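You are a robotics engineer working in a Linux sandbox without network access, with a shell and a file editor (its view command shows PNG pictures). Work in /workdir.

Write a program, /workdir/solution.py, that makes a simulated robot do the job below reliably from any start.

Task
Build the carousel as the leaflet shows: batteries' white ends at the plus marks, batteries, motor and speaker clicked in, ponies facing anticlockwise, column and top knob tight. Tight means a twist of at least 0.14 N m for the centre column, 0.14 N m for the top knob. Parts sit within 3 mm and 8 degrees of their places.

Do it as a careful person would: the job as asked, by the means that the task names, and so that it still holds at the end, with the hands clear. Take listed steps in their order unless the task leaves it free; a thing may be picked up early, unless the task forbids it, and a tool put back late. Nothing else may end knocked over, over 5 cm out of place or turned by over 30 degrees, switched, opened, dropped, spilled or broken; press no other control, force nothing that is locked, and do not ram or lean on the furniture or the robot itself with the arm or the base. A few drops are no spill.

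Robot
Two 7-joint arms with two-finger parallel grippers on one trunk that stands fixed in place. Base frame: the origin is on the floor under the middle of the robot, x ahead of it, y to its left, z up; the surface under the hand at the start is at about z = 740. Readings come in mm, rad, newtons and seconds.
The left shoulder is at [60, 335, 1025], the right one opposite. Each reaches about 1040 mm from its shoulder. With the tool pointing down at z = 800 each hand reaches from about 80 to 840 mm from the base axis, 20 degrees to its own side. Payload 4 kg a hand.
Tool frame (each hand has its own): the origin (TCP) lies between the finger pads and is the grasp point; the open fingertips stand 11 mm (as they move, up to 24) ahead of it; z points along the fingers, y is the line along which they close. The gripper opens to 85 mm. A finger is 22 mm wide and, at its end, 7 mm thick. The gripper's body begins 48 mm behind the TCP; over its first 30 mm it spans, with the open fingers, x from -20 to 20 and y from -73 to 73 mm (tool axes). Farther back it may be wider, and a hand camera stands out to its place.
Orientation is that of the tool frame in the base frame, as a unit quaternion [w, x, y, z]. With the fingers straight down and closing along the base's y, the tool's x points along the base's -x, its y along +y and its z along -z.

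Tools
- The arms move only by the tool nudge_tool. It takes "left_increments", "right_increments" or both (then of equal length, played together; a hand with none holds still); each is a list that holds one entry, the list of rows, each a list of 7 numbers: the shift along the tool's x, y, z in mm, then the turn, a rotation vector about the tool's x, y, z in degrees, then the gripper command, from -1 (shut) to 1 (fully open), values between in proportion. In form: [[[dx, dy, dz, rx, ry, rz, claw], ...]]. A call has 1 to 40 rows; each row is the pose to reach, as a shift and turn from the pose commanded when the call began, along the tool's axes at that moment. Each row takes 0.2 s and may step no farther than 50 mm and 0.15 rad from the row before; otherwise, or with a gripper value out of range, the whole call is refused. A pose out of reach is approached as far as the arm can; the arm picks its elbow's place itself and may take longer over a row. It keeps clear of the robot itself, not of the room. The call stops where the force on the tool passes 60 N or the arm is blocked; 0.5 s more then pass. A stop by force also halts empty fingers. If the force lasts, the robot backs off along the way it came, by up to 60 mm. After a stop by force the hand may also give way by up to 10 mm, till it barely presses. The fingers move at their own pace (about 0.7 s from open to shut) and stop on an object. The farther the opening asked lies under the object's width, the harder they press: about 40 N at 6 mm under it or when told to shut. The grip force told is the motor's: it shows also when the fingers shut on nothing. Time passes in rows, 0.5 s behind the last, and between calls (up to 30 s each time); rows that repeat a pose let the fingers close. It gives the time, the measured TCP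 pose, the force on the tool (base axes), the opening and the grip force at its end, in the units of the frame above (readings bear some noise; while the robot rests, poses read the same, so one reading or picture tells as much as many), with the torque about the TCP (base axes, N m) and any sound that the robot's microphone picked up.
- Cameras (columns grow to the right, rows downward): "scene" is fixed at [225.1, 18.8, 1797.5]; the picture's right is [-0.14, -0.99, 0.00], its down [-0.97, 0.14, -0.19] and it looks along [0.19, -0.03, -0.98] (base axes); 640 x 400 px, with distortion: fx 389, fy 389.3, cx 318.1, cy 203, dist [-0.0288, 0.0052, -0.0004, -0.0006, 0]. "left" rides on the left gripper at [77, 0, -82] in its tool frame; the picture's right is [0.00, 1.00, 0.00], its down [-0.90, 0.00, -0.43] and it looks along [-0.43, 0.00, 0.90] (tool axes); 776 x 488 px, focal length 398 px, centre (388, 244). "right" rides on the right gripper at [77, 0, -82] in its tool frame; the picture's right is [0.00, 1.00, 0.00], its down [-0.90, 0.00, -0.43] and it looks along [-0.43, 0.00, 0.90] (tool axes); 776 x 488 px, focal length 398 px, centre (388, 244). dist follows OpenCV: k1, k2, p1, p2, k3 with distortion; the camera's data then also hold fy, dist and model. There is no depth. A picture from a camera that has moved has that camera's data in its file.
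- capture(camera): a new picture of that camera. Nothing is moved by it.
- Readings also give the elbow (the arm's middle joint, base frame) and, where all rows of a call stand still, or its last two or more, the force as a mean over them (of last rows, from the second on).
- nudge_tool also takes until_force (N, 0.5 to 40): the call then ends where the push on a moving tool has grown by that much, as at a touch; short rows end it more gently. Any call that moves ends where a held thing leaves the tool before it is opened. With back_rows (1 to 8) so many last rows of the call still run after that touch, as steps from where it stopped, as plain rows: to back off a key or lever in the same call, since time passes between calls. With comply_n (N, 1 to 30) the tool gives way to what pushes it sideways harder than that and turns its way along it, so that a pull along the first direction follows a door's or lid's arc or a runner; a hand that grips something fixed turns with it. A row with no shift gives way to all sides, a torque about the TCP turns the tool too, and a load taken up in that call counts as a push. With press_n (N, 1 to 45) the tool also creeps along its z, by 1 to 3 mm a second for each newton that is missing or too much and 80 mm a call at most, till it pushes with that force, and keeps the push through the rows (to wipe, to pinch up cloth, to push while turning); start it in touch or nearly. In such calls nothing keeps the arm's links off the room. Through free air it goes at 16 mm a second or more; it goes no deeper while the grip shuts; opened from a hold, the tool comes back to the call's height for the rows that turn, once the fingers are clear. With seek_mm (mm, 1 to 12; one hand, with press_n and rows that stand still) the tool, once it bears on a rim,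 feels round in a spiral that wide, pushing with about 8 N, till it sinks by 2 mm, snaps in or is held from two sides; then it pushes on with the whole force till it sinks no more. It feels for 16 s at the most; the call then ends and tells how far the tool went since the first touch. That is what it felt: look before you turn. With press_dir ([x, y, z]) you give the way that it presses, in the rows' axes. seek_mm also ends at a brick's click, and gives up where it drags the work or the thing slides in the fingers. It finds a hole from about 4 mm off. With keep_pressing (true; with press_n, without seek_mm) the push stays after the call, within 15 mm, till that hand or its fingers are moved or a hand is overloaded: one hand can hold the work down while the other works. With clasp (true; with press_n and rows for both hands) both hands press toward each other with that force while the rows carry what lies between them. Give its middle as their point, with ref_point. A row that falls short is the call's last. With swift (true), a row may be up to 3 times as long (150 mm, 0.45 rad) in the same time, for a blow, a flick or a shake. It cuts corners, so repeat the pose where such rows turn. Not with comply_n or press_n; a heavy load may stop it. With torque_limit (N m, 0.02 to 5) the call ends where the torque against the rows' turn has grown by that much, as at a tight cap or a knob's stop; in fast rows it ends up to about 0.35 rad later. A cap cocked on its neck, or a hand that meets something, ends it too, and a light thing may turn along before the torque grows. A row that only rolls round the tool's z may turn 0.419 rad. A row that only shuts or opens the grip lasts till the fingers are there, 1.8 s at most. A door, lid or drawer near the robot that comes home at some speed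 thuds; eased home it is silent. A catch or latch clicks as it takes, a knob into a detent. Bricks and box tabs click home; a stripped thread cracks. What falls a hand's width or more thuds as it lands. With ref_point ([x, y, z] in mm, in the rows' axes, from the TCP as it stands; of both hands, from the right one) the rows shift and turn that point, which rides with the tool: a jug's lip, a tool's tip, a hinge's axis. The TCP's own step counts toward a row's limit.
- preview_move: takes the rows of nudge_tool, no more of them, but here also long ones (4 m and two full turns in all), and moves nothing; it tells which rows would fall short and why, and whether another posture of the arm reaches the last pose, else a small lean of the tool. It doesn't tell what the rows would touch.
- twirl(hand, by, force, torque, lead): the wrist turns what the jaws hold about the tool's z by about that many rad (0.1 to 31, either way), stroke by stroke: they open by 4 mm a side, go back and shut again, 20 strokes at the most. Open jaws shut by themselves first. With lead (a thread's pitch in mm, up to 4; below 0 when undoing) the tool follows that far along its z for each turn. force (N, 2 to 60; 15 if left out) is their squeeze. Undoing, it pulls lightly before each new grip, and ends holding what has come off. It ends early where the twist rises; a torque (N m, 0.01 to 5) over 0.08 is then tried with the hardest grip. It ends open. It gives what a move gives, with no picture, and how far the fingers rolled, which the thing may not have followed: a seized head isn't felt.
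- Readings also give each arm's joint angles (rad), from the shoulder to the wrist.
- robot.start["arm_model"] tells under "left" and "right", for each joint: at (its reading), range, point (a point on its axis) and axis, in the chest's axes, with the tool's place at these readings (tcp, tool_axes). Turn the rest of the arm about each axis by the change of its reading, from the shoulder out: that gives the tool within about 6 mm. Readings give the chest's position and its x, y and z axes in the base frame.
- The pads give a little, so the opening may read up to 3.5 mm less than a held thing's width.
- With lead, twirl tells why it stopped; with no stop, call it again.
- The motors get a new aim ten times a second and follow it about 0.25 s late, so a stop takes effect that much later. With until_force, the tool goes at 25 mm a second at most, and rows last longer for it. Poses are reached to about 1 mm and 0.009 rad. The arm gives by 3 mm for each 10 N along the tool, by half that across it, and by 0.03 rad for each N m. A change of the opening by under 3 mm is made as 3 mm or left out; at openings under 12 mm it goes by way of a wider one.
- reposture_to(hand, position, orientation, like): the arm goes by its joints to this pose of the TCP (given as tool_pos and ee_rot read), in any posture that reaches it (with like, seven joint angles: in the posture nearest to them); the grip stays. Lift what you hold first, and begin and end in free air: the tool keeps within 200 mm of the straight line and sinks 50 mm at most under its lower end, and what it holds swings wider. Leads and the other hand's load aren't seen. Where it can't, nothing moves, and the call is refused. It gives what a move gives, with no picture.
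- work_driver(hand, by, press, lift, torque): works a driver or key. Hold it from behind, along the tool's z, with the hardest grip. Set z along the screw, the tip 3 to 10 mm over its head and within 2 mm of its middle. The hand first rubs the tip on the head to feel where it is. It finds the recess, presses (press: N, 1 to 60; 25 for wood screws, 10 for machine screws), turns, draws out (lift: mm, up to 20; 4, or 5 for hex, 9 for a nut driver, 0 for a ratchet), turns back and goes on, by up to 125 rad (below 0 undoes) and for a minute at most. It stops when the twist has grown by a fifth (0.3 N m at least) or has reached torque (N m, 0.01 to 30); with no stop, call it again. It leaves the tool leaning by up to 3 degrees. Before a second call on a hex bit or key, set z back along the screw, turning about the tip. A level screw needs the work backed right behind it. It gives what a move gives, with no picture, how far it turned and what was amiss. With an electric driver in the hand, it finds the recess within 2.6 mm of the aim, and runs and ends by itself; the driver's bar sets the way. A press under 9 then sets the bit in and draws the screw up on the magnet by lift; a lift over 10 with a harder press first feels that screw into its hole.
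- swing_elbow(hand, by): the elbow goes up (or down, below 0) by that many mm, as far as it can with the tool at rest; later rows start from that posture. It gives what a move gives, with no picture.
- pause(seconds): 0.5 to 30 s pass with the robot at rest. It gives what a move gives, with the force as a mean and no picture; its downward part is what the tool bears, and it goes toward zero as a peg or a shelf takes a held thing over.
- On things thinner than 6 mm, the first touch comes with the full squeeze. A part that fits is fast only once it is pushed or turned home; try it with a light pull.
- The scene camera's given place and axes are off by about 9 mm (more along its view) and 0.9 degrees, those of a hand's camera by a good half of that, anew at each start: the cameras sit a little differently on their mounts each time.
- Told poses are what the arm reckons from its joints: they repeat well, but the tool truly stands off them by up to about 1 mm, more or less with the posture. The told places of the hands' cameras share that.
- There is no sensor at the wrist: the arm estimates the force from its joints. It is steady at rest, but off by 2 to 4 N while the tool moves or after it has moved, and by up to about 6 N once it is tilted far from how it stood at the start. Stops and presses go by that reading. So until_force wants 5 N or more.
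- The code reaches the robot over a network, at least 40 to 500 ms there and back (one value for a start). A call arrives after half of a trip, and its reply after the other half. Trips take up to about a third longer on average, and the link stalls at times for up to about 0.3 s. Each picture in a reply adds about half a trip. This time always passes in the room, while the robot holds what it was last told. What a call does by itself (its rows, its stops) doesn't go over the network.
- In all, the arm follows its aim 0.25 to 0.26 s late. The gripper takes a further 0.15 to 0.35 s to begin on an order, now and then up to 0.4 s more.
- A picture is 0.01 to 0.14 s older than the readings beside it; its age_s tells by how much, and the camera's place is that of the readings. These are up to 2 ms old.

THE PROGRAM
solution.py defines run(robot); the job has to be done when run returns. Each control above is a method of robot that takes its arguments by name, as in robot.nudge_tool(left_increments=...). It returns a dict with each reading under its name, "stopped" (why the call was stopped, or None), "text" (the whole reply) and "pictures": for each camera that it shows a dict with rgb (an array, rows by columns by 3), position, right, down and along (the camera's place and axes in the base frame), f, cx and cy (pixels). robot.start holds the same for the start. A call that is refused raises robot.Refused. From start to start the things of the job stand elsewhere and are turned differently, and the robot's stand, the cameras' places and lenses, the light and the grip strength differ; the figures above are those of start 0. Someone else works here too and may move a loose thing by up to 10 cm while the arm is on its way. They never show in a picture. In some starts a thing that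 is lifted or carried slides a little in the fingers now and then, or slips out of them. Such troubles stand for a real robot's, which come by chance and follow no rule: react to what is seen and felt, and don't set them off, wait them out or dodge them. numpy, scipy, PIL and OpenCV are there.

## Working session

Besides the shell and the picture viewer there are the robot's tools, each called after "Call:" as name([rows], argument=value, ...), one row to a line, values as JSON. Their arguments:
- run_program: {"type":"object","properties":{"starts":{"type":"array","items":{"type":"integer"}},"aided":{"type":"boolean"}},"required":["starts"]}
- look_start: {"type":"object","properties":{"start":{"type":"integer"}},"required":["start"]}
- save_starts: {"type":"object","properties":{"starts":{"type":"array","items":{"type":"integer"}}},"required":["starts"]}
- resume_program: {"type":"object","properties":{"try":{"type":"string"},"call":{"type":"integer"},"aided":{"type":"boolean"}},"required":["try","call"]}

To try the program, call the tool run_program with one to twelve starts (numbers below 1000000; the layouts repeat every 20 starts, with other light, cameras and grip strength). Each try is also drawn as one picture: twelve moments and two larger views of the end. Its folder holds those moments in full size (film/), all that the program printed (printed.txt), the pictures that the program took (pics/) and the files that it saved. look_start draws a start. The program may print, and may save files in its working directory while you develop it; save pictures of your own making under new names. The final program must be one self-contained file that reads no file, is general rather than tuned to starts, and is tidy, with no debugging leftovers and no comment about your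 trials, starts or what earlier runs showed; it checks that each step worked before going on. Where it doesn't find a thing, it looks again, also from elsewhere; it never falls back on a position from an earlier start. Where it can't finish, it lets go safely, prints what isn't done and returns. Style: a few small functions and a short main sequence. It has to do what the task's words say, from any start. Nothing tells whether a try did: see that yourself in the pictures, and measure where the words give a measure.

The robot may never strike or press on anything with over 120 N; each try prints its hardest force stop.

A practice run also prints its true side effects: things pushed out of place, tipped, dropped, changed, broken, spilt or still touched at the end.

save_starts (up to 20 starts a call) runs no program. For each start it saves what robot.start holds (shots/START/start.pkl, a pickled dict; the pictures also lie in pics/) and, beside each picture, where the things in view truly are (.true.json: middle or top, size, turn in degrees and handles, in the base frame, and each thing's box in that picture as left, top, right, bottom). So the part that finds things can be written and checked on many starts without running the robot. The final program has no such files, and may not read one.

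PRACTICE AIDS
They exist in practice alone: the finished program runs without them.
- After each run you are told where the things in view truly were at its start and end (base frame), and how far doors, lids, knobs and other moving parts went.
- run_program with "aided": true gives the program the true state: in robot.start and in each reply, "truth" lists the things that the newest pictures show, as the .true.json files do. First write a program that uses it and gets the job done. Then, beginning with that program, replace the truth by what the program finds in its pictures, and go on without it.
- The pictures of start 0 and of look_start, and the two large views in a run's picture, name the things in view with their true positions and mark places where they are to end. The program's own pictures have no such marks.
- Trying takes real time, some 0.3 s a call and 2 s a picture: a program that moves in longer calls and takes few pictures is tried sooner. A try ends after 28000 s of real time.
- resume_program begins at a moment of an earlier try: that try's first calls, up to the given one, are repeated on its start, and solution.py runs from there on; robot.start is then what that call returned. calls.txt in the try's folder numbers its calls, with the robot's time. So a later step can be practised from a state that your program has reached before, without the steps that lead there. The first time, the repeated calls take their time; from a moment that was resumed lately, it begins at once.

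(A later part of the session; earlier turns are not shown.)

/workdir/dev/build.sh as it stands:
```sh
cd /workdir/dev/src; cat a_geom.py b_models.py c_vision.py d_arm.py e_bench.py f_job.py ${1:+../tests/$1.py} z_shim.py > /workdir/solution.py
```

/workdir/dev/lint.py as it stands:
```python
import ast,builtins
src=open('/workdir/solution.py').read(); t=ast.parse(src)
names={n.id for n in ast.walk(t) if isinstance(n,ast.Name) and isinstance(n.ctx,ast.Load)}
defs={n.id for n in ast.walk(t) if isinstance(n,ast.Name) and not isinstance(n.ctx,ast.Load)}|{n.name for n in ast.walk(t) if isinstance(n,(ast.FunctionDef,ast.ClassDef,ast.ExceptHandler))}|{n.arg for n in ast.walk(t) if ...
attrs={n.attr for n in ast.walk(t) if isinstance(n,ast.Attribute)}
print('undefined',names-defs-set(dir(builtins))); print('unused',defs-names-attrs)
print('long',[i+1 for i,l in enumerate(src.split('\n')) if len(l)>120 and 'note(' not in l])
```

```bash
cd /workdir/dev && cat src/b_models.py
```

```text
# ---------------------------------------------------------------- shapes
# A curve is an array of samples: point, tangent, the way it faces (zero: all ways), radius of a rod round it.
# A solid is the array of the corners of a convex body.

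def curve(points, tangents, facing=0.0, radius=0.0):
    zero = np.zeros_like(points, float)
    return np.c_[points, zero + tangents, zero + facing, zero[:, 0] + radius]


def ring(r, z, n=24, face=0, x=0.0, start=0.5):
    """An anticlockwise circle; with face 1 only its near half counts, with -1 only its far half."""
    a = np.radians(start + np.arange(n) * 360 / n)
    out = np.c_[np.cos(a), np.sin(a), 0 * a]
    return curve(out * r + [x, 0, z], np.cross([0, 0, 1], out), out * face)


def line(a, b, n=4, radius=0.0, facing=0.0):
    a, b = np.array(a, float), np.array(b, float)
    return curve(np.linspace(a, b, n + 2)[1:-1], unit(b - a), facing, radius)


def rod(a, b, radius, n=8):
    """Both outlines of a cylinder."""
    return np.vstack([line(a, b, n, radius), line(b, a, n, radius)])


def ball(radius, z, n):
    """The far half of a sphere's outline."""
    return np.c_[ring(0, z, n, -1)[:, :9], np.full(n, radius)]


def polygon(corners, z, face=0, pitch=2.0):
    corners = np.c_[corners, np.full(len(corners), z)]
    return np.vstack([line(a, b, max(1, int(norm(b - a) / pitch) - 1), facing=face * np.cross(unit(b - a), [0, 0, 1]))
                      for a, b in zip(corners, np.roll(corners, -1, axis=0))])


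def oblong(x0, x1, half, z, face=0, pitch=2.0):
    return polygon([(x0, -half), (x1, -half), (x1, half), (x0, half)], z, face, pitch)


def hexagon(flats, z, start=0):
    return polygon(ring(flats / 3 ** 0.5, z, 6, start=start)[:, :2], z, pitch=1.2)


def patch(xs, ys, zs):
    return curve(np.array(list(product(xs, ys, zs)), float), 0.0)


def spine(*heights):
    return patch([0], [0], heights)


def halo(r, height, n=12):
    """Points that are seen just outside an upright drum."""
    return np.vstack([ring(r, 0, n, 1), ring(r, height, n, -1)])


def moved(samples, *poses):
    return np.vstack([np.c_[apply(T, samples[:, :3]), samples[:, 3:6] @ T[:3, :3].T,
                            samples[:, 6:9] @ T[:3, :3].T, samples[:, 9:]] for T in poses])


def drum(r, z0, z1):
    n = max(8, int(r / 2))
    return np.vstack([ring(r, z0, n), ring(r, z1, n)])[:, :3]


def block(x0, x1, half, z0, z1):
    return patch((x0, x1), (-half, half), (z0, z1))[:, :3]


# ---------------------------------------------------------------- the kit
# Colours are told against the blue mat: log(red / green), log(blue / green), log(brightness), then their spreads.

COLOURS = {
    "mat": (0.0, -0.01, -0.15, 0.06, 0.05, 0.4),
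    "border": (0.14, -0.11, 0.2, 0.03, 0.025, 0.35),
    "other mat": (-0.04, -0.3, -0.2, 0.06, 0.05, 0.3),
    "teal": (-0.95, -0.08, -0.55, 0.42, 0.08, 0.6),
    "sheen": (-0.15, -0.125, -0.05, 0.15, 0.035, 0.5),
    "white": (0.2, -0.2, 0.4, 0.04, 0.035, 0.35),
    "cream": (0.235, -0.3, 0.45, 0.06, 0.05, 0.35),
    "silver": (0.15, -0.14, 0.3, 0.06, 0.05, 0.35),
    "black": (0.16, -0.15, -0.85, 0.08, 0.07, 0.4),
    "grey": (0.19, -0.2, -0.3, 0.05, 0.05, 0.25),
    "red": (1.15, -0.28, -0.3, 0.33, 0.1, 0.5),
    "green": (-0.2, -0.34, -0.6, 0.12, 0.07, 0.25),
    "yellow": (0.44, -1.15, -0.25, 0.1, 0.35, 0.5),
    "sky": (-0.28, -0.08, 0.05, 0.08, 0.05, 0.4),
    "blue": (-0.2, 0.42, -0.35, 0.17, 0.19, 0.5),
    "brown": (0.57, -0.46, -0.5, 0.14, 0.12, 0.5),
    "dot": (0.8, -0.2, -0.4, 0.24, 0.07, 0.5),
}
TABLE_TOP = "mat|border|other mat"
# How red, green, blue, log(red / green) and log(blue / green) change across an edge.
CHANGES = {
    "any": (0, 0, 0, 0, 0),
    "lighter": (1, 1, 1, 0, 0),
    "darker": (-1, -1, -1, 0, 0),
    "to red": (0, -1, -1, 0, 0),
    "from red": (0, 1, 1, 0, 0),
    "to teal": (-1, 1, 1, 0, 0),
    "from teal": (1, 0, 0, 0, 0),
    "to brown": (0, 0, 0, 1, 0),
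    "to green": (0, 0, 0, 0, -1),
    "to yellow": (0, 0, 0, 0, -1),
    "from yellow": (0, 0, 0, 0, 1),
}
SIXTHS = [pose(yaw=60 * k) for k in range(6)]
BAYS = [pose(y=43), pose(y=-43)]
PLUSES = [pose(21, 63, 4.2), pose(21, -63, 4.2)]


@dataclass(eq=False)
class Kind:
    """What a thing looks like. The first three groups of spots hardly depend on how it is turned."""
    name: str
    spots: list
    solids: list
    edges: np.ndarray = None
    period: int = 0
    grid: float = 2.0
    count: int = 1
    width: float = 0.0
    tips: tuple = ()
    grips: tuple = tuple(range(0, 360, 15))
    leeway: int = 0
    spare_grips: tuple = ()
    core: list = None

    @property
    def radius(self):
        return norm(np.vstack(self.solids)[:, :2], axis=1).max()

    @property
    def height(self):
        return np.vstack(self.solids)[:, 2].max()


def edges(*groups):
    """Joins curves, each with the change of colour from its outer (right) side to its inner side."""
    return np.vstack([np.c_[samples, np.tile(unit(CHANGES[change]), (len(samples), 1))] for change, samples in groups])


def plus_outline():
    arm = np.vstack([line((2, -2, 0), (8, -2, 0), 3), line((8, -2, 0), (8, 2, 0), 1), line((8, 2, 0), (2, 2, 0), 3)])
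    return moved(arm, *[pose(yaw=90 * k) for k in range(4)])


def cell_end(x):
    """The outline of a battery's end: its upper arc if it faces away, else its lower arc."""
    arc = ring(7, 0, 24, start=7.5)
    arc = arc[arc[:, 0] > 4]
    arc[:, 6:9] = (0, 0, 1)
    return moved(arc, pose(x, 0, 7, pitch=90), pose(x, 0, 7, pitch=-90))


def flanks(*curves):
    """Curves as they are seen from a pony's right side, and their mirror images for its left side."""
    right = np.vstack(curves)
    right[:, 6:9] = (0, -1, 0)
    return np.vstack([right, right * (1, -1, 1, -1, 1, -1, 1, -1, 1, 1)])


BASE = Kind(
    "base",
    [("teal|sheen", ring(40, 10, 7)), ("teal|sheen", np.vstack([ring(76, 4, 24, 1), ring(74, 24, 24, -1)])),
     ("not teal", halo(84, 26, 24)), ("not teal", moved(patch((-27.4, 27.6), (-3, 3), [18]), *BAYS)),
     ("white|silver", moved(ring(3, 0, 4, start=0), *PLUSES))],
    [drum(80, 0, 4), drum(6, 0, 44), drum(3, 44, 56),
     *[apply(pose(yaw=a), block(77, 80, 11, 0, 26)) for a in range(0, 360, 15)]],
    edges(("from teal", moved(plus_outline(), *PLUSES)), ("from teal", hexagon(10, 44, 30)),
          ("from teal", moved(np.vstack([oblong(-28.5, -26.3, 6, 19), oblong(26.5, 28.7, 6, 19)]), *BAYS)),
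          ("to teal", ring(80, 25.7, 80, -1)), ("darker", ring(77, 25.7, 80)),
          ("lighter", ring(16.7, 9, x=-50)), ("darker", ring(14.55, 9, x=-50))),
    period=360, grid=5, width=10, tips=(0, 0, 31), grips=(30, 90, 150, 210, 270, 330))
BATTERY = Kind(
    "battery",
    [("green", ring(2, 7, 3)), ("green", ring(5, 7, 6)), ("not green", ring(30, 7, 8)),
     ("green", patch((-22, -14), (-3, 3), [12])), ("green", patch([7.5], (-4, 4), [12.5])),
     ("white", patch((12.5, 21), (-3, 3), [13])),
     ("not green", patch((-20, -5), (-12, 12), [7])), ("not white", patch([17], (-12, 12), [7]))],
    [block(-25, 25, 7, 0, 14)],
    edges(("to green", np.vstack([rod((-26, 0, 7), (11, 0, 7), 7, 12), moved(cell_end(24.8), pose(yaw=180))])),
          ("lighter", np.vstack([rod((10, 0, 7), (24, 0, 7), 7.1, 5), cell_end(23.45)])),
          ("lighter", moved(ring(7, 0, 30, 1), pose(9.75, 0, 7, pitch=90)))),
    period=360, count=2, width=14, tips=(0, 0, 3), grips=(0, 180),
    spare_grips=((-17, 0, 14), (17, 0, 14), (0, 90, 49)))
SPEAKER = Kind(
    "speaker",
    [("black", ring(7.8, 12, 8)), ("silver", ring(2, 13, 4)), ("silver", ring(11.4, 12, 12)),
     ("not black", halo(20, 12))],
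    [drum(14, 0, 12)],
    edges(("darker", ring(14, 11.5, 40, -1)), ("darker", ring(13.85, 0, 24, 1)), ("lighter", ring(12.5, 11.9, 32)),
          ("darker", ring(10.6, 11.9, 32)), ("lighter", ring(5.1, 11.4, 16))),
    width=28, tips=(0, 0, 6.5))
MOTOR = Kind(
    "motor",
    [("dot", ring(0.8, 15, 3)), ("not dot", ring(4.8, 15, 8)), ("not red|cream|yellow", ring(7, 15, 8)),
     ("silver", patch((5, 8, 11), (-4, 4), [15])), ("black", patch([-6], (-1, 1), [14.5])),
     ("white|silver", patch((21, 23), [0], [8])), ("not white", patch([22], (-7, 7), [8]))],
    [block(-9, 16.3, 10, 0, 15), block(16.3, 25, 3, 4, 11)],
    edges(("to red", ring(2.75, 15, 16)), ("lighter", oblong(-2.9, 16.2, 6.8, 15)),
          ("lighter", rod((19, 0, 7.5), (25, 0, 7.5), 3, 4))),
    period=360, width=20, tips=(3.75, 0, 6), grips=(0, 180), spare_grips=((-9, 0, 20), (9, 0, 20), (4, 90, 34)))
GEAR = Kind(
    "crown gear",
    [("black|grey", ring(2, 15, 4)), ("white", ring(20, 5, 12)), ("not white", halo(29, 5, 16)),
     ("white", ring(7.7, 15, 8))],
    [drum(24.4, 0, 5), drum(9.3, 0, 15)],
    edges(("lighter", ring(24.4, 5, 40, -1)), ("lighter", ring(9.3, 15)), ("darker", hexagon(10.5, 15))),
    period=60, width=18.6, tips=(0, 0, 7))
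TURNTABLE = Kind(
    "turntable",
    [("cream", ring(32, 4, 7)), ("cream", ring(66, 4, 17)), ("not cream", halo(76, 4, 24)),
     ("red", ring(72.5, 4, 24)), ("red", moved(patch([54], (-6.5, 6.5), [11]), *SIXTHS)),
     ("cream", moved(patch([54], (-17, 17), [6]), *SIXTHS))],
    [drum(75, 0, 14), drum(13, 0, 16)],
    edges(("to brown", np.vstack([ring(75, 4.2, 80, -1), ring(75, 0, 80, 1)])), ("from red", ring(70, 4.2, 80)),
          ("darker", hexagon(10.5, 16)), ("lighter", ring(13, 16)),
          ("to red", moved(np.vstack([oblong(48.1, 59.9, 7.9, 14, -1, 3), oblong(48.1, 59.9, 7.9, 4.2, 1, 3)]), *SIXTHS))),
    period=60, grid=4, width=26, tips=(0, 0, 7))
COLUMN = Kind(
    "centre column",
    [("sky|teal", np.vstack([ring(8, z, 6, 1) for z in (25, 45)])), ("yellow", ring(8, 86, 8)),
     ("not yellow", ring(15, 88, 12, -1)), ("not yellow", spine(95, 110)),
     ("not mat", ring(9, 5, 8, 1))],
    [drum(11, 0, 87), drum(3, 87, 123)],
    edges(("to yellow", np.vstack([ring(11, 87, 32, -1), ring(11, 81, 32, 1), ring(11, 0, 32, 1)])),
          ("from yellow", ring(10, 14, 24, 1)), ("to teal", rod((0, 0, 14), (0, 0, 76), 10, 12)),
          ("any", rod((0, 0, 90), (0, 0, 122), 2.9, 6))),
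    width=21, tips=(0, 0, 62),
    core=[("yellow", spine(5)), ("sky|teal", spine(25, 45, 65)), ("yellow", ring(7, 85, 6)), ("yellow", ring(7, 3, 6)),
          ("sky|teal", np.vstack([ring(7, 25, 6), ring(7, 65, 6)]))])
PONY = Kind(
    "pony",
    [("yellow", spine(68, 75, 82)), ("blue|yellow", ring(3.7, 49, 8)), ("not yellow", ring(7, 86, 8, -1)),
     ("white", patch((-13, -9), (-3, 3), [47])), ("white", patch((16, 21), (-3, 3), [56])),
     ("brown", patch([-20], [0], [44]))],
    [block(-5, 5, 3, 0, 12), block(-24, 21, 6, 22, 50), block(6, 25, 6, 45, 66), drum(2.5, 12, 84)],
    edges(("to yellow", np.vstack([ring(2.5, 84, 12, -1), rod((0, 0, 50), (0, 0, 85), 2.5), oblong(-5, 5, 3, 0, 1, 0.8)])),
          ("to yellow", flanks(line((5, -3, 0), (5, -1, 12)), line((-5, -1, 12), (-5, -3, 0)))),
          ("darker", np.vstack([line((4.2, -6, 49), (4.2, 6, 49)), line((-5.35, 6, 49), (-5.35, -6, 49))])),
          ("darker", flanks(line((-5, -6, 40.9), (4, -6, 40.9), 5), moved(ring(0.6, 56.5, 8), pose(16, -6)))),
          ("lighter", flanks(line((-5, 4.15, 47.1), (-17, 4.15, 47.1), 6, 2))),
          ("to brown", flanks(line((-17, 2, 46.7), (-22, 2, 45), 5), line((-22.3, 2, 44), (-22.3, -2, 44), 3),
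                              line((-22.7, -2, 34.8), (-20.3, -2, 34.8), 3)))),
    period=360, count=6, width=5, tips=(0, 0, 68), grips=(90, 270), leeway=45,
    core=[("yellow", spine(6)), ("yellow", spine(14, 20)), ("yellow", spine(66, 74, 82)),
          ("yellow", patch((-3.5, 3.5), [0], (2, 9))), ("not yellow", spine(-5, 38, 44, 89)),
          ("white|grey", np.vstack([patch((-12, 10), [0], (32, 41)), patch((15, 21), [0], [54])])),
          ("blue", patch([0], (-5, 5), [46])), ("brown", np.vstack([patch([-21], [0], (38, 44)), patch([8], [0], [56])]))])
CANOPY = Kind(
    "canopy",
    [("red", ring(8, 40, 6)), ("not mat", ring(68, 11, 16)), ("not red", halo(81, 10, 24)),
     ("red", moved(patch((35, 65), (-6, 6), [17]), *[pose(yaw=15) @ T for T in SIXTHS])),
     ("cream", moved(patch((35, 65), (-6, 6), [17]), *[pose(yaw=45) @ T for T in SIXTHS]))],
    [drum(75, 0, 18), drum(50, 10, 28), drum(12, 28, 40)],
    edges(("any", np.vstack([ring(12, 40), ring(75, 10, 60, -1, start=3), ring(75, 0, 60, 1, start=3)])),
          ("darker", ring(3.4, 40, 12)),
          ("to red", moved(line((16, 0, 26.9), (76, 0, 9.7), 9), *SIXTHS)),
          ("from red", moved(line((16, 0, 26.9), (76, 0, 9.7), 9), *[pose(yaw=30) @ T for T in SIXTHS]))),
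    period=60, grid=4, width=24, tips=(0, 0, 30))
COLLAR = Kind(
    "collar",
    [("cream", ring(6.8, 8, 8)), ("not cream", halo(14, 8)), ("not cream", ring(1, 8, 3))],
    [drum(10, 0, 8)],
    edges(("any", np.vstack([ring(9.9, 8, 40), ring(9.9, 0, 40, 1), ring(3.5, 8, 16)]))),
    width=20, tips=(0, 0, 2))
KNOB = Kind(
    "top knob",
    [("yellow", ring(8.5, 10, 8)), ("not yellow", halo(16, 22)), ("yellow", spine(22, 26)),
     *[("yellow", ring(1, z, 3)) for z in (9, 13, 17)]],
    [drum(11, 0, 13), drum(9, 13, 30)],
    edges(("to yellow", np.vstack([ring(10.9, 0, 40, 1), rod((0, 0, 0), (0, 0, 13), 11.1, 5)])),
          ("to yellow", np.vstack([ball(9.4, 16.3, 24), ball(1, 29.2, 8)]))),
    width=22, tips=(0, 0, 3),
    core=[("yellow", ring(3, 11, 3)), ("yellow", ring(9.5, 1, 12)), ("yellow", spine(24, 28)),
          ("not yellow", np.vstack([ring(10, 28, 8), spine(-4, -7)]))])
CELL_REST = Kind(
    "cell rest",
    [("black", ring(12, 4, 5)), ("black", ring(27, 4, 12)), ("not black", ring(53, 2, 16)),
     ("black", oblong(-31, 31, 26, 4, pitch=10)), ("not black", oblong(-41, 41, 36, 2, pitch=12))],
    [block(-36, 36, 31, 0, 4), *[drum(2, 0, 10) + (x, y, 0) for x in (-29, -11, 11, 29) for y in (-22, 22)]],
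    period=180, grid=5)
PONY_STAND = Kind(
    "pony stand",
    [("black|white", ring(15, 5, 5)), ("black|white", ring(34, 5, 12)), ("not black", ring(108, 2, 16)),
     ("black", oblong(-86, 86, 35, 5, pitch=12)), ("not black", oblong(-99, 99, 47, 2, pitch=12))],
    [block(-92, 92, 40, 0, 5), *[block(-8, 8, 6, 0, 14) + (x, y, 0) for x in (-66, 0, 66) for y in (-25, 25)]],
    period=180, grid=6)
LEAFLET = Kind(
    "leaflet",
    [("white", patch([3], [0], [5])), ("mat", patch([-9], [0], [0])), ("not mat", patch((10, 20, 30), [0], [30])),
     ("white", line((3, -215, 5), (3, 215, 5), 24)), ("not white", line((-8, -215, 0), (-8, 215, 0), 24)),
     ("not mat", patch([10], (-200, 200), [20])), ("not white", patch([3], (-222, 222), [5]))],
    [block(x, 270 - x, 212, 0, 2 * x + 30) for x in range(0, 135, 15)], period=360, grid=6)
PARTS = [BASE, TURNTABLE, CANOPY, PONY, COLUMN, GEAR, BATTERY, SPEAKER, KNOB, COLLAR, MOTOR]
FIXTURES = [LEAFLET, CELL_REST, PONY_STAND]


@dataclass(eq=False)
class Step:
    """A part's seat, told against the part in sight below it (the anchor), and how far above it the way is free."""
    kind: Kind
    anchor: Kind
    seat: np.ndarray
    entry: float
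    slack: float
    fastening: str = ""


STEPS = [
    *[Step(BATTERY, BASE, bay @ pose(z=7.8), 15, 5.5, "click") for bay in BAYS],
    Step(SPEAKER, BASE, pose(-50, 0, 4), 9, 3.3, "click"),
    Step(MOTOR, BASE, pose(43.75, 0, 4, yaw=180), 12, 4.5, "click"),
    Step(GEAR, BASE, pose(z=15, yaw=30), 45, 6),
    Step(TURNTABLE, BASE, pose(z=30, yaw=30), 30, 6),
    Step(COLUMN, TURNTABLE, pose(z=16), 14, 7, "screw"),
    *[Step(PONY, TURNTABLE, socket @ pose(54, 0, 4, yaw=90), 14, 5) for socket in SIXTHS],
    Step(CANOPY, TURNTABLE, pose(z=82, yaw=30), 44, 5),
    Step(COLLAR, CANOPY, pose(z=40), 22, 5),
    Step(KNOB, CANOPY, pose(z=48), 14, 7.5, "screw"),
]
```

```bash
cd /workdir/dev && cat src/c_vision.py
```

```text
# ---------------------------------------------------------------- seeing

def colour_features(rgb):
    logs = np.log(rgb + 8)
    return np.dstack([logs[..., 0] - logs[..., 1], logs[..., 2] - logs[..., 1], logs.mean(axis=2)])


def mat_colour(views):
    """The commonest colour in the middle of the table."""
    points, samples = patch(range(440, 720, 16), range(-300, 301, 16), [TABLE])[:, :3], []
    for view in views:
        cells = view.cells(view.project(points))
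        samples.extend(view.features[cells][view.clear[cells] > 0])
    samples = np.array(samples)
    alike = norm(samples[::5, None, :2] - samples[:, :2], axis=-1) < 0.06
    return np.median(samples[alike[alike.sum(1).argmax()]], axis=0)


def finger_solids(opening):
    """The pads and the links behind them, in the tool's frame."""
    y, tip = opening / 2, 24.2 - max(0.0, opening - 25) ** 2 / 280
    pad = patch((-11, 0, 11), (y, y + 7), (tip, tip - 38))[:, :3]
    back = patch((-8, 8), [y + 12.5], (tip - 6, tip - 38))[:, :3]
    corners = [(y, tip - 37), (y + 14, tip - 37), (y + 25, tip - 41), (y + 31, tip - 46),
               (48 + 0.6 * y, -42), (64 + 0.3 * y, -62), (5, -62)]
    links = [(x, *yz) for x in (-16, -8, 0, 8, 16) for yz in corners]
    return [np.array(solid) * (1, side, 1) for solid in (np.vstack([pad, back]), links) for side in (1, -1)]


class View:
    """A picture of a hand camera. The camera's told place is steadier than the tool's, so it gives that too."""

    def __init__(self, arm, picture):
        axes = np.array([picture["right"], picture["down"], picture["along"]]).T
        self.arm, self.focal = arm, picture["f"]
        self.told = frame(Rotation.from_matrix(axes), picture["position"])
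        arm.brackets.append(to_step(inv(arm.tool) @ self.told))
        self.tool = self.told @ inv(from_step(np.mean(arm.brackets, axis=0)))
        self.rgb = cv2.GaussianBlur(picture["rgb"].astype(np.float32), (0, 0), 0.6)
        self.features = colour_features(self.rgb)
        self.glare = np.clip((self.rgb[..., :2].min(-1) - 238) / 10, 0, 1)
        self.size = np.array(self.rgb.shape[1::-1])
        self.clear = np.zeros(self.rgb.shape[:2], np.uint8)
        self.clear[4:-4, 4:-4] = 1
        self.hide(finger_solids(arm.width), self.tool)

    @property
    def camera(self):
        return self.told @ self.arm.mount

    def project(self, points):
        q = apply(inv(self.camera), points)
        return q[..., :2] / np.maximum(q[..., 2:], 5.0) * self.focal + (self.size - 1) / 2

    def hide(self, solids, T):
        for solid in solids:
            hull = cv2.convexHull(self.project(apply(T, solid)).round().astype(np.int32))
            cv2.fillConvexPoly(self.clear, hull, 0)
            cv2.polylines(self.clear, [hull], True, 0, 4)

    def behind(self, things):
        """The same picture, leaving out what these things cover."""
        view = copy(self)
        view.clear = self.clear.copy()
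        for thing in things:
            view.hide(thing.kind.solids, thing.pose)
        return view

    def cells(self, pixels):
        column, row = np.moveaxis(np.clip(pixels + 0.5, 0, self.size - 1).astype(int), -1, 0)
        return row, column

    def faces(self, points, facing):
        return (unit(self.camera[:3, 3] - points) * facing).sum(-1) >= 0.03 * norm(facing, axis=-1)

    def match(self, colour, cells, clipped=0.9):
        """How well these pixels match the colour, from 0 to 1. Clipped pixels may be of any light colour."""
        if colour.startswith("not "):
            return 1 - self.match(colour[4:], cells, 0.5)
        if "|" in colour:
            return np.max([self.match(one, cells, clipped) for one in colour.split("|")], axis=0)
        mean, spread = np.float32(COLOURS[colour]).reshape(2, 3)
        distance = ((self.features[cells] - (self.arm.mat + mean)) / spread) ** 2 @ np.ones(3, np.float32)
        match = 1 / (1 + (distance / 3) ** 3)
        return match + (clipped - match) * self.glare[cells] if mean[2] > 0.1 else match


def spot_match(views, colour, spots, poses):
    """How well one group of spots matches at each pose, and which share of it is in sight."""
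    def turned(vectors):
        return np.tensordot(poses[:, :3, :3], vectors, (2, 1)).swapaxes(1, 2)

    places = poses[:, None, :3, 3]
    points, match, seen, due = turned(spots[:, :3]) + places, 0, 0, 0
    for view in views:
        counts = view.faces(places, turned(spots[:, 6:9])) if spots[:, 6:9].any() else np.ones(points.shape[:2])
        cells = view.cells(view.project(points))
        clear = view.clear[cells] * counts
        match, seen, due = match + (view.match(colour, cells) * clear).sum(1), seen + clear.sum(1), due + counts.sum(1)
    return (match + 0.05) / (seen + 0.1), (seen + 0.01) / (due + 0.01)


def rate(views, spots, poses, floor=0.0):
    """Scores poses from 0 to 1, dropping those at which a group of spots matches under the floor."""
    total, sight = np.zeros(len(poses)), np.zeros(len(poses))
    for colour, group in spots:
        match, seen = spot_match(views, colour, group, poses)
        keep = match >= floor
        poses, total, sight = poses[keep], (total + np.log(match))[keep], (sight + seen)[keep]
    return poses, np.exp(total / len(spots) ** 0.5) * np.minimum(1, 0.2 + sight / len(spots))


def likeness(view, kind, T):
    return rate([view], kind.spots, T[None])[1][0]


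def varied(poses, motions):
    """Each pose with each of the motions."""
    return (poses[:, None] @ motions).reshape(-1, 4, 4)


def best_of(views, spots, poses, motions, floor, number, wanted=None):
    """The best-scoring variations of the poses, best first, and their scores. They are rated batch by batch."""
    best, top = np.zeros((0, 4, 4)), np.zeros(0)
    for batch in np.array_split(poses, 1 + len(poses) * len(motions) // 20000):
        batch = varied(batch, motions)
        batch, scores = rate(views, spots, batch[wanted(batch)] if wanted else batch, floor)
        order = np.argsort(-np.r_[top, scores])[:number]
        best, top = np.r_[best, batch][order], np.r_[top, scores][order]
    return best, top


def polish(view, kind, T):
    """The middle of the best-scoring poses near this one."""
    for scale in (1.0, 0.5, 0.25):
        shifts = np.arange(-2, 3) * scale * kind.grid / 2
        turns = np.degrees(shifts / kind.radius) * 1.5 if kind.period else [0]
        steps = np.array(list(product(shifts, shifts, [0], [0], [0], turns)))
        _, scores = rate([view], kind.spots, T @ from_step(steps))
        T = T @ from_step(np.average(steps, axis=0, weights=np.exp(40 * (scores - scores.max()))))
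    return scores.max(), T


def on_table(view, kind, T):
    """A factor that favours hits with the table top around them."""
    match, _ = spot_match([view], TABLE_TOP, ring(kind.radius + 10, 0), T[None])
    return 1.0 if kind is PONY else 0.6 + 0.4 * min(1.0, match[0] / 0.7)


def detect(view, kind, centre, span, z=TABLE):
    """The likeliest upright poses of a kind within a square round the centre, best first, each with its score."""
    def in_sight(poses):
        return view.clear[view.cells(view.project(poses[:, :3, 3] + kind.spots[0][1][:, :3].mean(0)))] > 0

    steps = np.arange(-span, span + 1, kind.grid)
    row, across = lattice(centre[0] + steps, centre[1], z), lattice(0, steps, 0)
    poses, _ = best_of([view], kind.spots[:3], row, across, 0.25, 3000, in_sight)
    turns = [pose(yaw=a) for a in np.arange(0, kind.period or 1, min(15, 1.5 * np.degrees(kind.grid / kind.radius)))]
    poses, scores = best_of([view], kind.spots[3:] + kind.spots[:3], poses, turns, 0.1, 3000)
    found = []
    while len(poses) and len(found) < kind.count + 2 and scores[0] > 0.1:
        found.append(polish(view, kind, poses[0]))
        others = apart(poses, poses[0]) > 0.55 * kind.radius + 4
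        poses, scores = poses[others], scores[others]
    return sorted(found, key=lambda hit: -hit[0])


def detect_fallen(views, kind, centre, span, rivals):
    """Likely poses, at any height and either way up, of a part that is none of its rivals."""
    def is_new(poses):
        middles = [apply(rival, middle) for rival in rivals] + [np.zeros(3)]
        return norm((poses @ np.r_[middle, 1])[:, None, :3] - middles, axis=-1).min(1) > 14

    random, spots, topples = np.random.default_rng(0), kind.core or kind.spots, bool(kind.core)
    pivot, middle = spots[0][1][:, :3].mean(0), (0, 0, kind.height / 2)
    steps = np.arange(-span, span + 1, max(3, kind.grid))
    row, across = lattice(centre[0] + steps, centre[1], TABLE) @ pose(*-pivot), lattice(0, steps, range(2, 90, 3))
    poses, _ = best_of(views, spots[:1 if topples else 3], row, across, 0.4, 2000)
    turns = Rotation.from_quat(random.normal(size=(600 if topples else 60, 4)) * (topples, topples, 1, 1))
    motions = about(pivot, frame(turns, np.zeros((len(turns), 3))))
    for scale in np.geomspace(1.5, 0.15, 12):
        poses, _ = best_of(views, spots[1:] + spots[:1], poses, motions, 0.03, 200, is_new)
        motions = about(middle, from_step(random.normal(size=(100, 6)) * (1, 1, 1.5, 3 * topples, 3 * topples, 20) * scale))
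    flip = about(np.vstack([group for _, group in spots])[:, :3].mean(0), pose(pitch=180))
    return varied(poses[:1], [np.eye(4), flip][:1 + topples])


def outline(view, samples):
    """Where edge samples lie in the picture, and their outward normals there."""
    points, tangents = samples[:, :3], samples[:, 3:6]
    points = points + unit(np.cross(tangents, view.camera[:3, 3] - points)) * samples[:, 9:10]
    pixels = view.project(points)
    along = unit(view.project(points + 0.1 * tangents) - pixels)
    return pixels, np.c_[-along[:, 1], along[:, 0]]


def find_edges(view, samples, reach):
    """The picture's edges near the samples: their pixels, normals and strengths, and which are in sight."""
    pixels, normals = outline(view, samples)
    steps = np.arange(-reach - 1, reach + 1.01, 0.5)
    across = pixels[:, None] + normals[:, None] * steps[:, None]
    along = normals[:, None, ::-1] * (1, -1)
    profile = sum(cv2.remap(view.rgb, np.float32(across + k * along), None, cv2.INTER_CUBIC,
                            borderMode=cv2.BORDER_REPLICATE) for k in (-1, 0, 1)) / 3
    profile = np.dstack([profile / np.exp(view.arm.mat[2]), colour_features(np.maximum(profile, 0))[..., :2]])
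    light, hue = np.split(profile[:, :-2] - profile[:, 2:], [3], axis=-1)
    wanted_light, wanted_hue = np.split(samples[:, None, 10:], [3], axis=-1)
    change = np.where(wanted_light.any(-1), (light * wanted_light).sum(-1), norm(light, axis=-1))
    change *= np.where(wanted_hue.any(-1), np.clip((hue * wanted_hue).sum(-1) / 0.07, 0, 1), 1)
    before, here, after = change[:, :-2], change[:, 1:-1], change[:, 2:]
    peaks = np.where((here >= before) & (here > after), here * np.exp(-(steps[2:-2] / reach) ** 2), 0)
    best = np.arange(len(samples)), peaks.argmax(1)
    offsets = steps[2:-2][best[1]] + np.clip((before - after) / np.minimum(before - 2 * here + after, -1e-6), -1, 1)[best] / 4
    in_sight = (view.clear[view.cells(pixels)] > 0) & view.faces(samples[:, :3], samples[:, 6:9])
    strength = np.clip(peaks[best] * 25 - 0.4, 0, 1)
    return pixels + normals * offsets[:, None], normals, strength * in_sight, in_sight


def solve(model, spreads, farthest):
    """Fits numbers with these expected spreads so that the model's edges meet those in the pictures.

    model(numbers) gives pairs of a view and edge samples. Returns the numbers and the share of edges that are met.
    """
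    spreads = np.array(spreads, float)
    numbers, free = np.zeros(len(spreads)), spreads > 0
    for reach in [pixels for pixels in (24, 14, 8, 5, 3, 2, 1.5) if pixels <= farthest]:
        found = [find_edges(view, samples, reach) for view, samples in model(numbers)]
        strength = np.concatenate([f[2] for f in found])

        def misses(trial):
            return np.concatenate([((outline(view, samples)[0] - f[0]) * f[1]).sum(1)
                                   for (view, samples), f in zip(model(trial), found)])

        miss = left = misses(numbers)
        slopes = np.array([(misses(numbers + 0.01 * e) - miss) / 0.01 for e in np.eye(len(spreads))[free]])
        for scale in np.linspace(reach, reach / 4, 8):
            weighted = slopes * strength / (1 + (left / scale) ** 2)
            step = -np.linalg.solve(weighted @ slopes.T + np.diag(spreads[free] ** -2),
                                    weighted @ miss + numbers[free] / spreads[free] ** 2)
            left = miss + step @ slopes
        numbers[free] += step
    model(numbers)
    return numbers, (strength / (1 + left ** 4)).sum() / (sum(f[3].sum() for f in found) + 3)


def refine(views, kind, T, spreads=(20, 20, 0, 0, 0, 30), reach=8, axes=None):
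    """The pose near T at which the kind's edges fit best, and the share of them that are met.

    The spreads are those of shifts along the axes and of turns about them; these are the thing's own unless given.
    """
    def varied_by(step):
        return T @ from_step(step) if axes is None else axes @ from_step(step) @ inv(axes) @ T

    spreads = np.array(spreads) * (1, 1, 1, 1, 1, kind.period > 0)
    step, share = solve(lambda s: [(view, moved(kind.edges, varied_by(s))) for view in views], spreads, reach)
    return varied_by(step), share
```

```bash
cd /workdir/dev && rm -rf src_032 && cp -r src src_032 && sh build.sh drop && python lint.py
```

```text
undefined set()
unused {'__getattr__', 'debug_hold', '_tb', '_'}
long [312, 332, 343, 598, 628, 1235, 1519, 1570, 1609, 1648, 1664]
```

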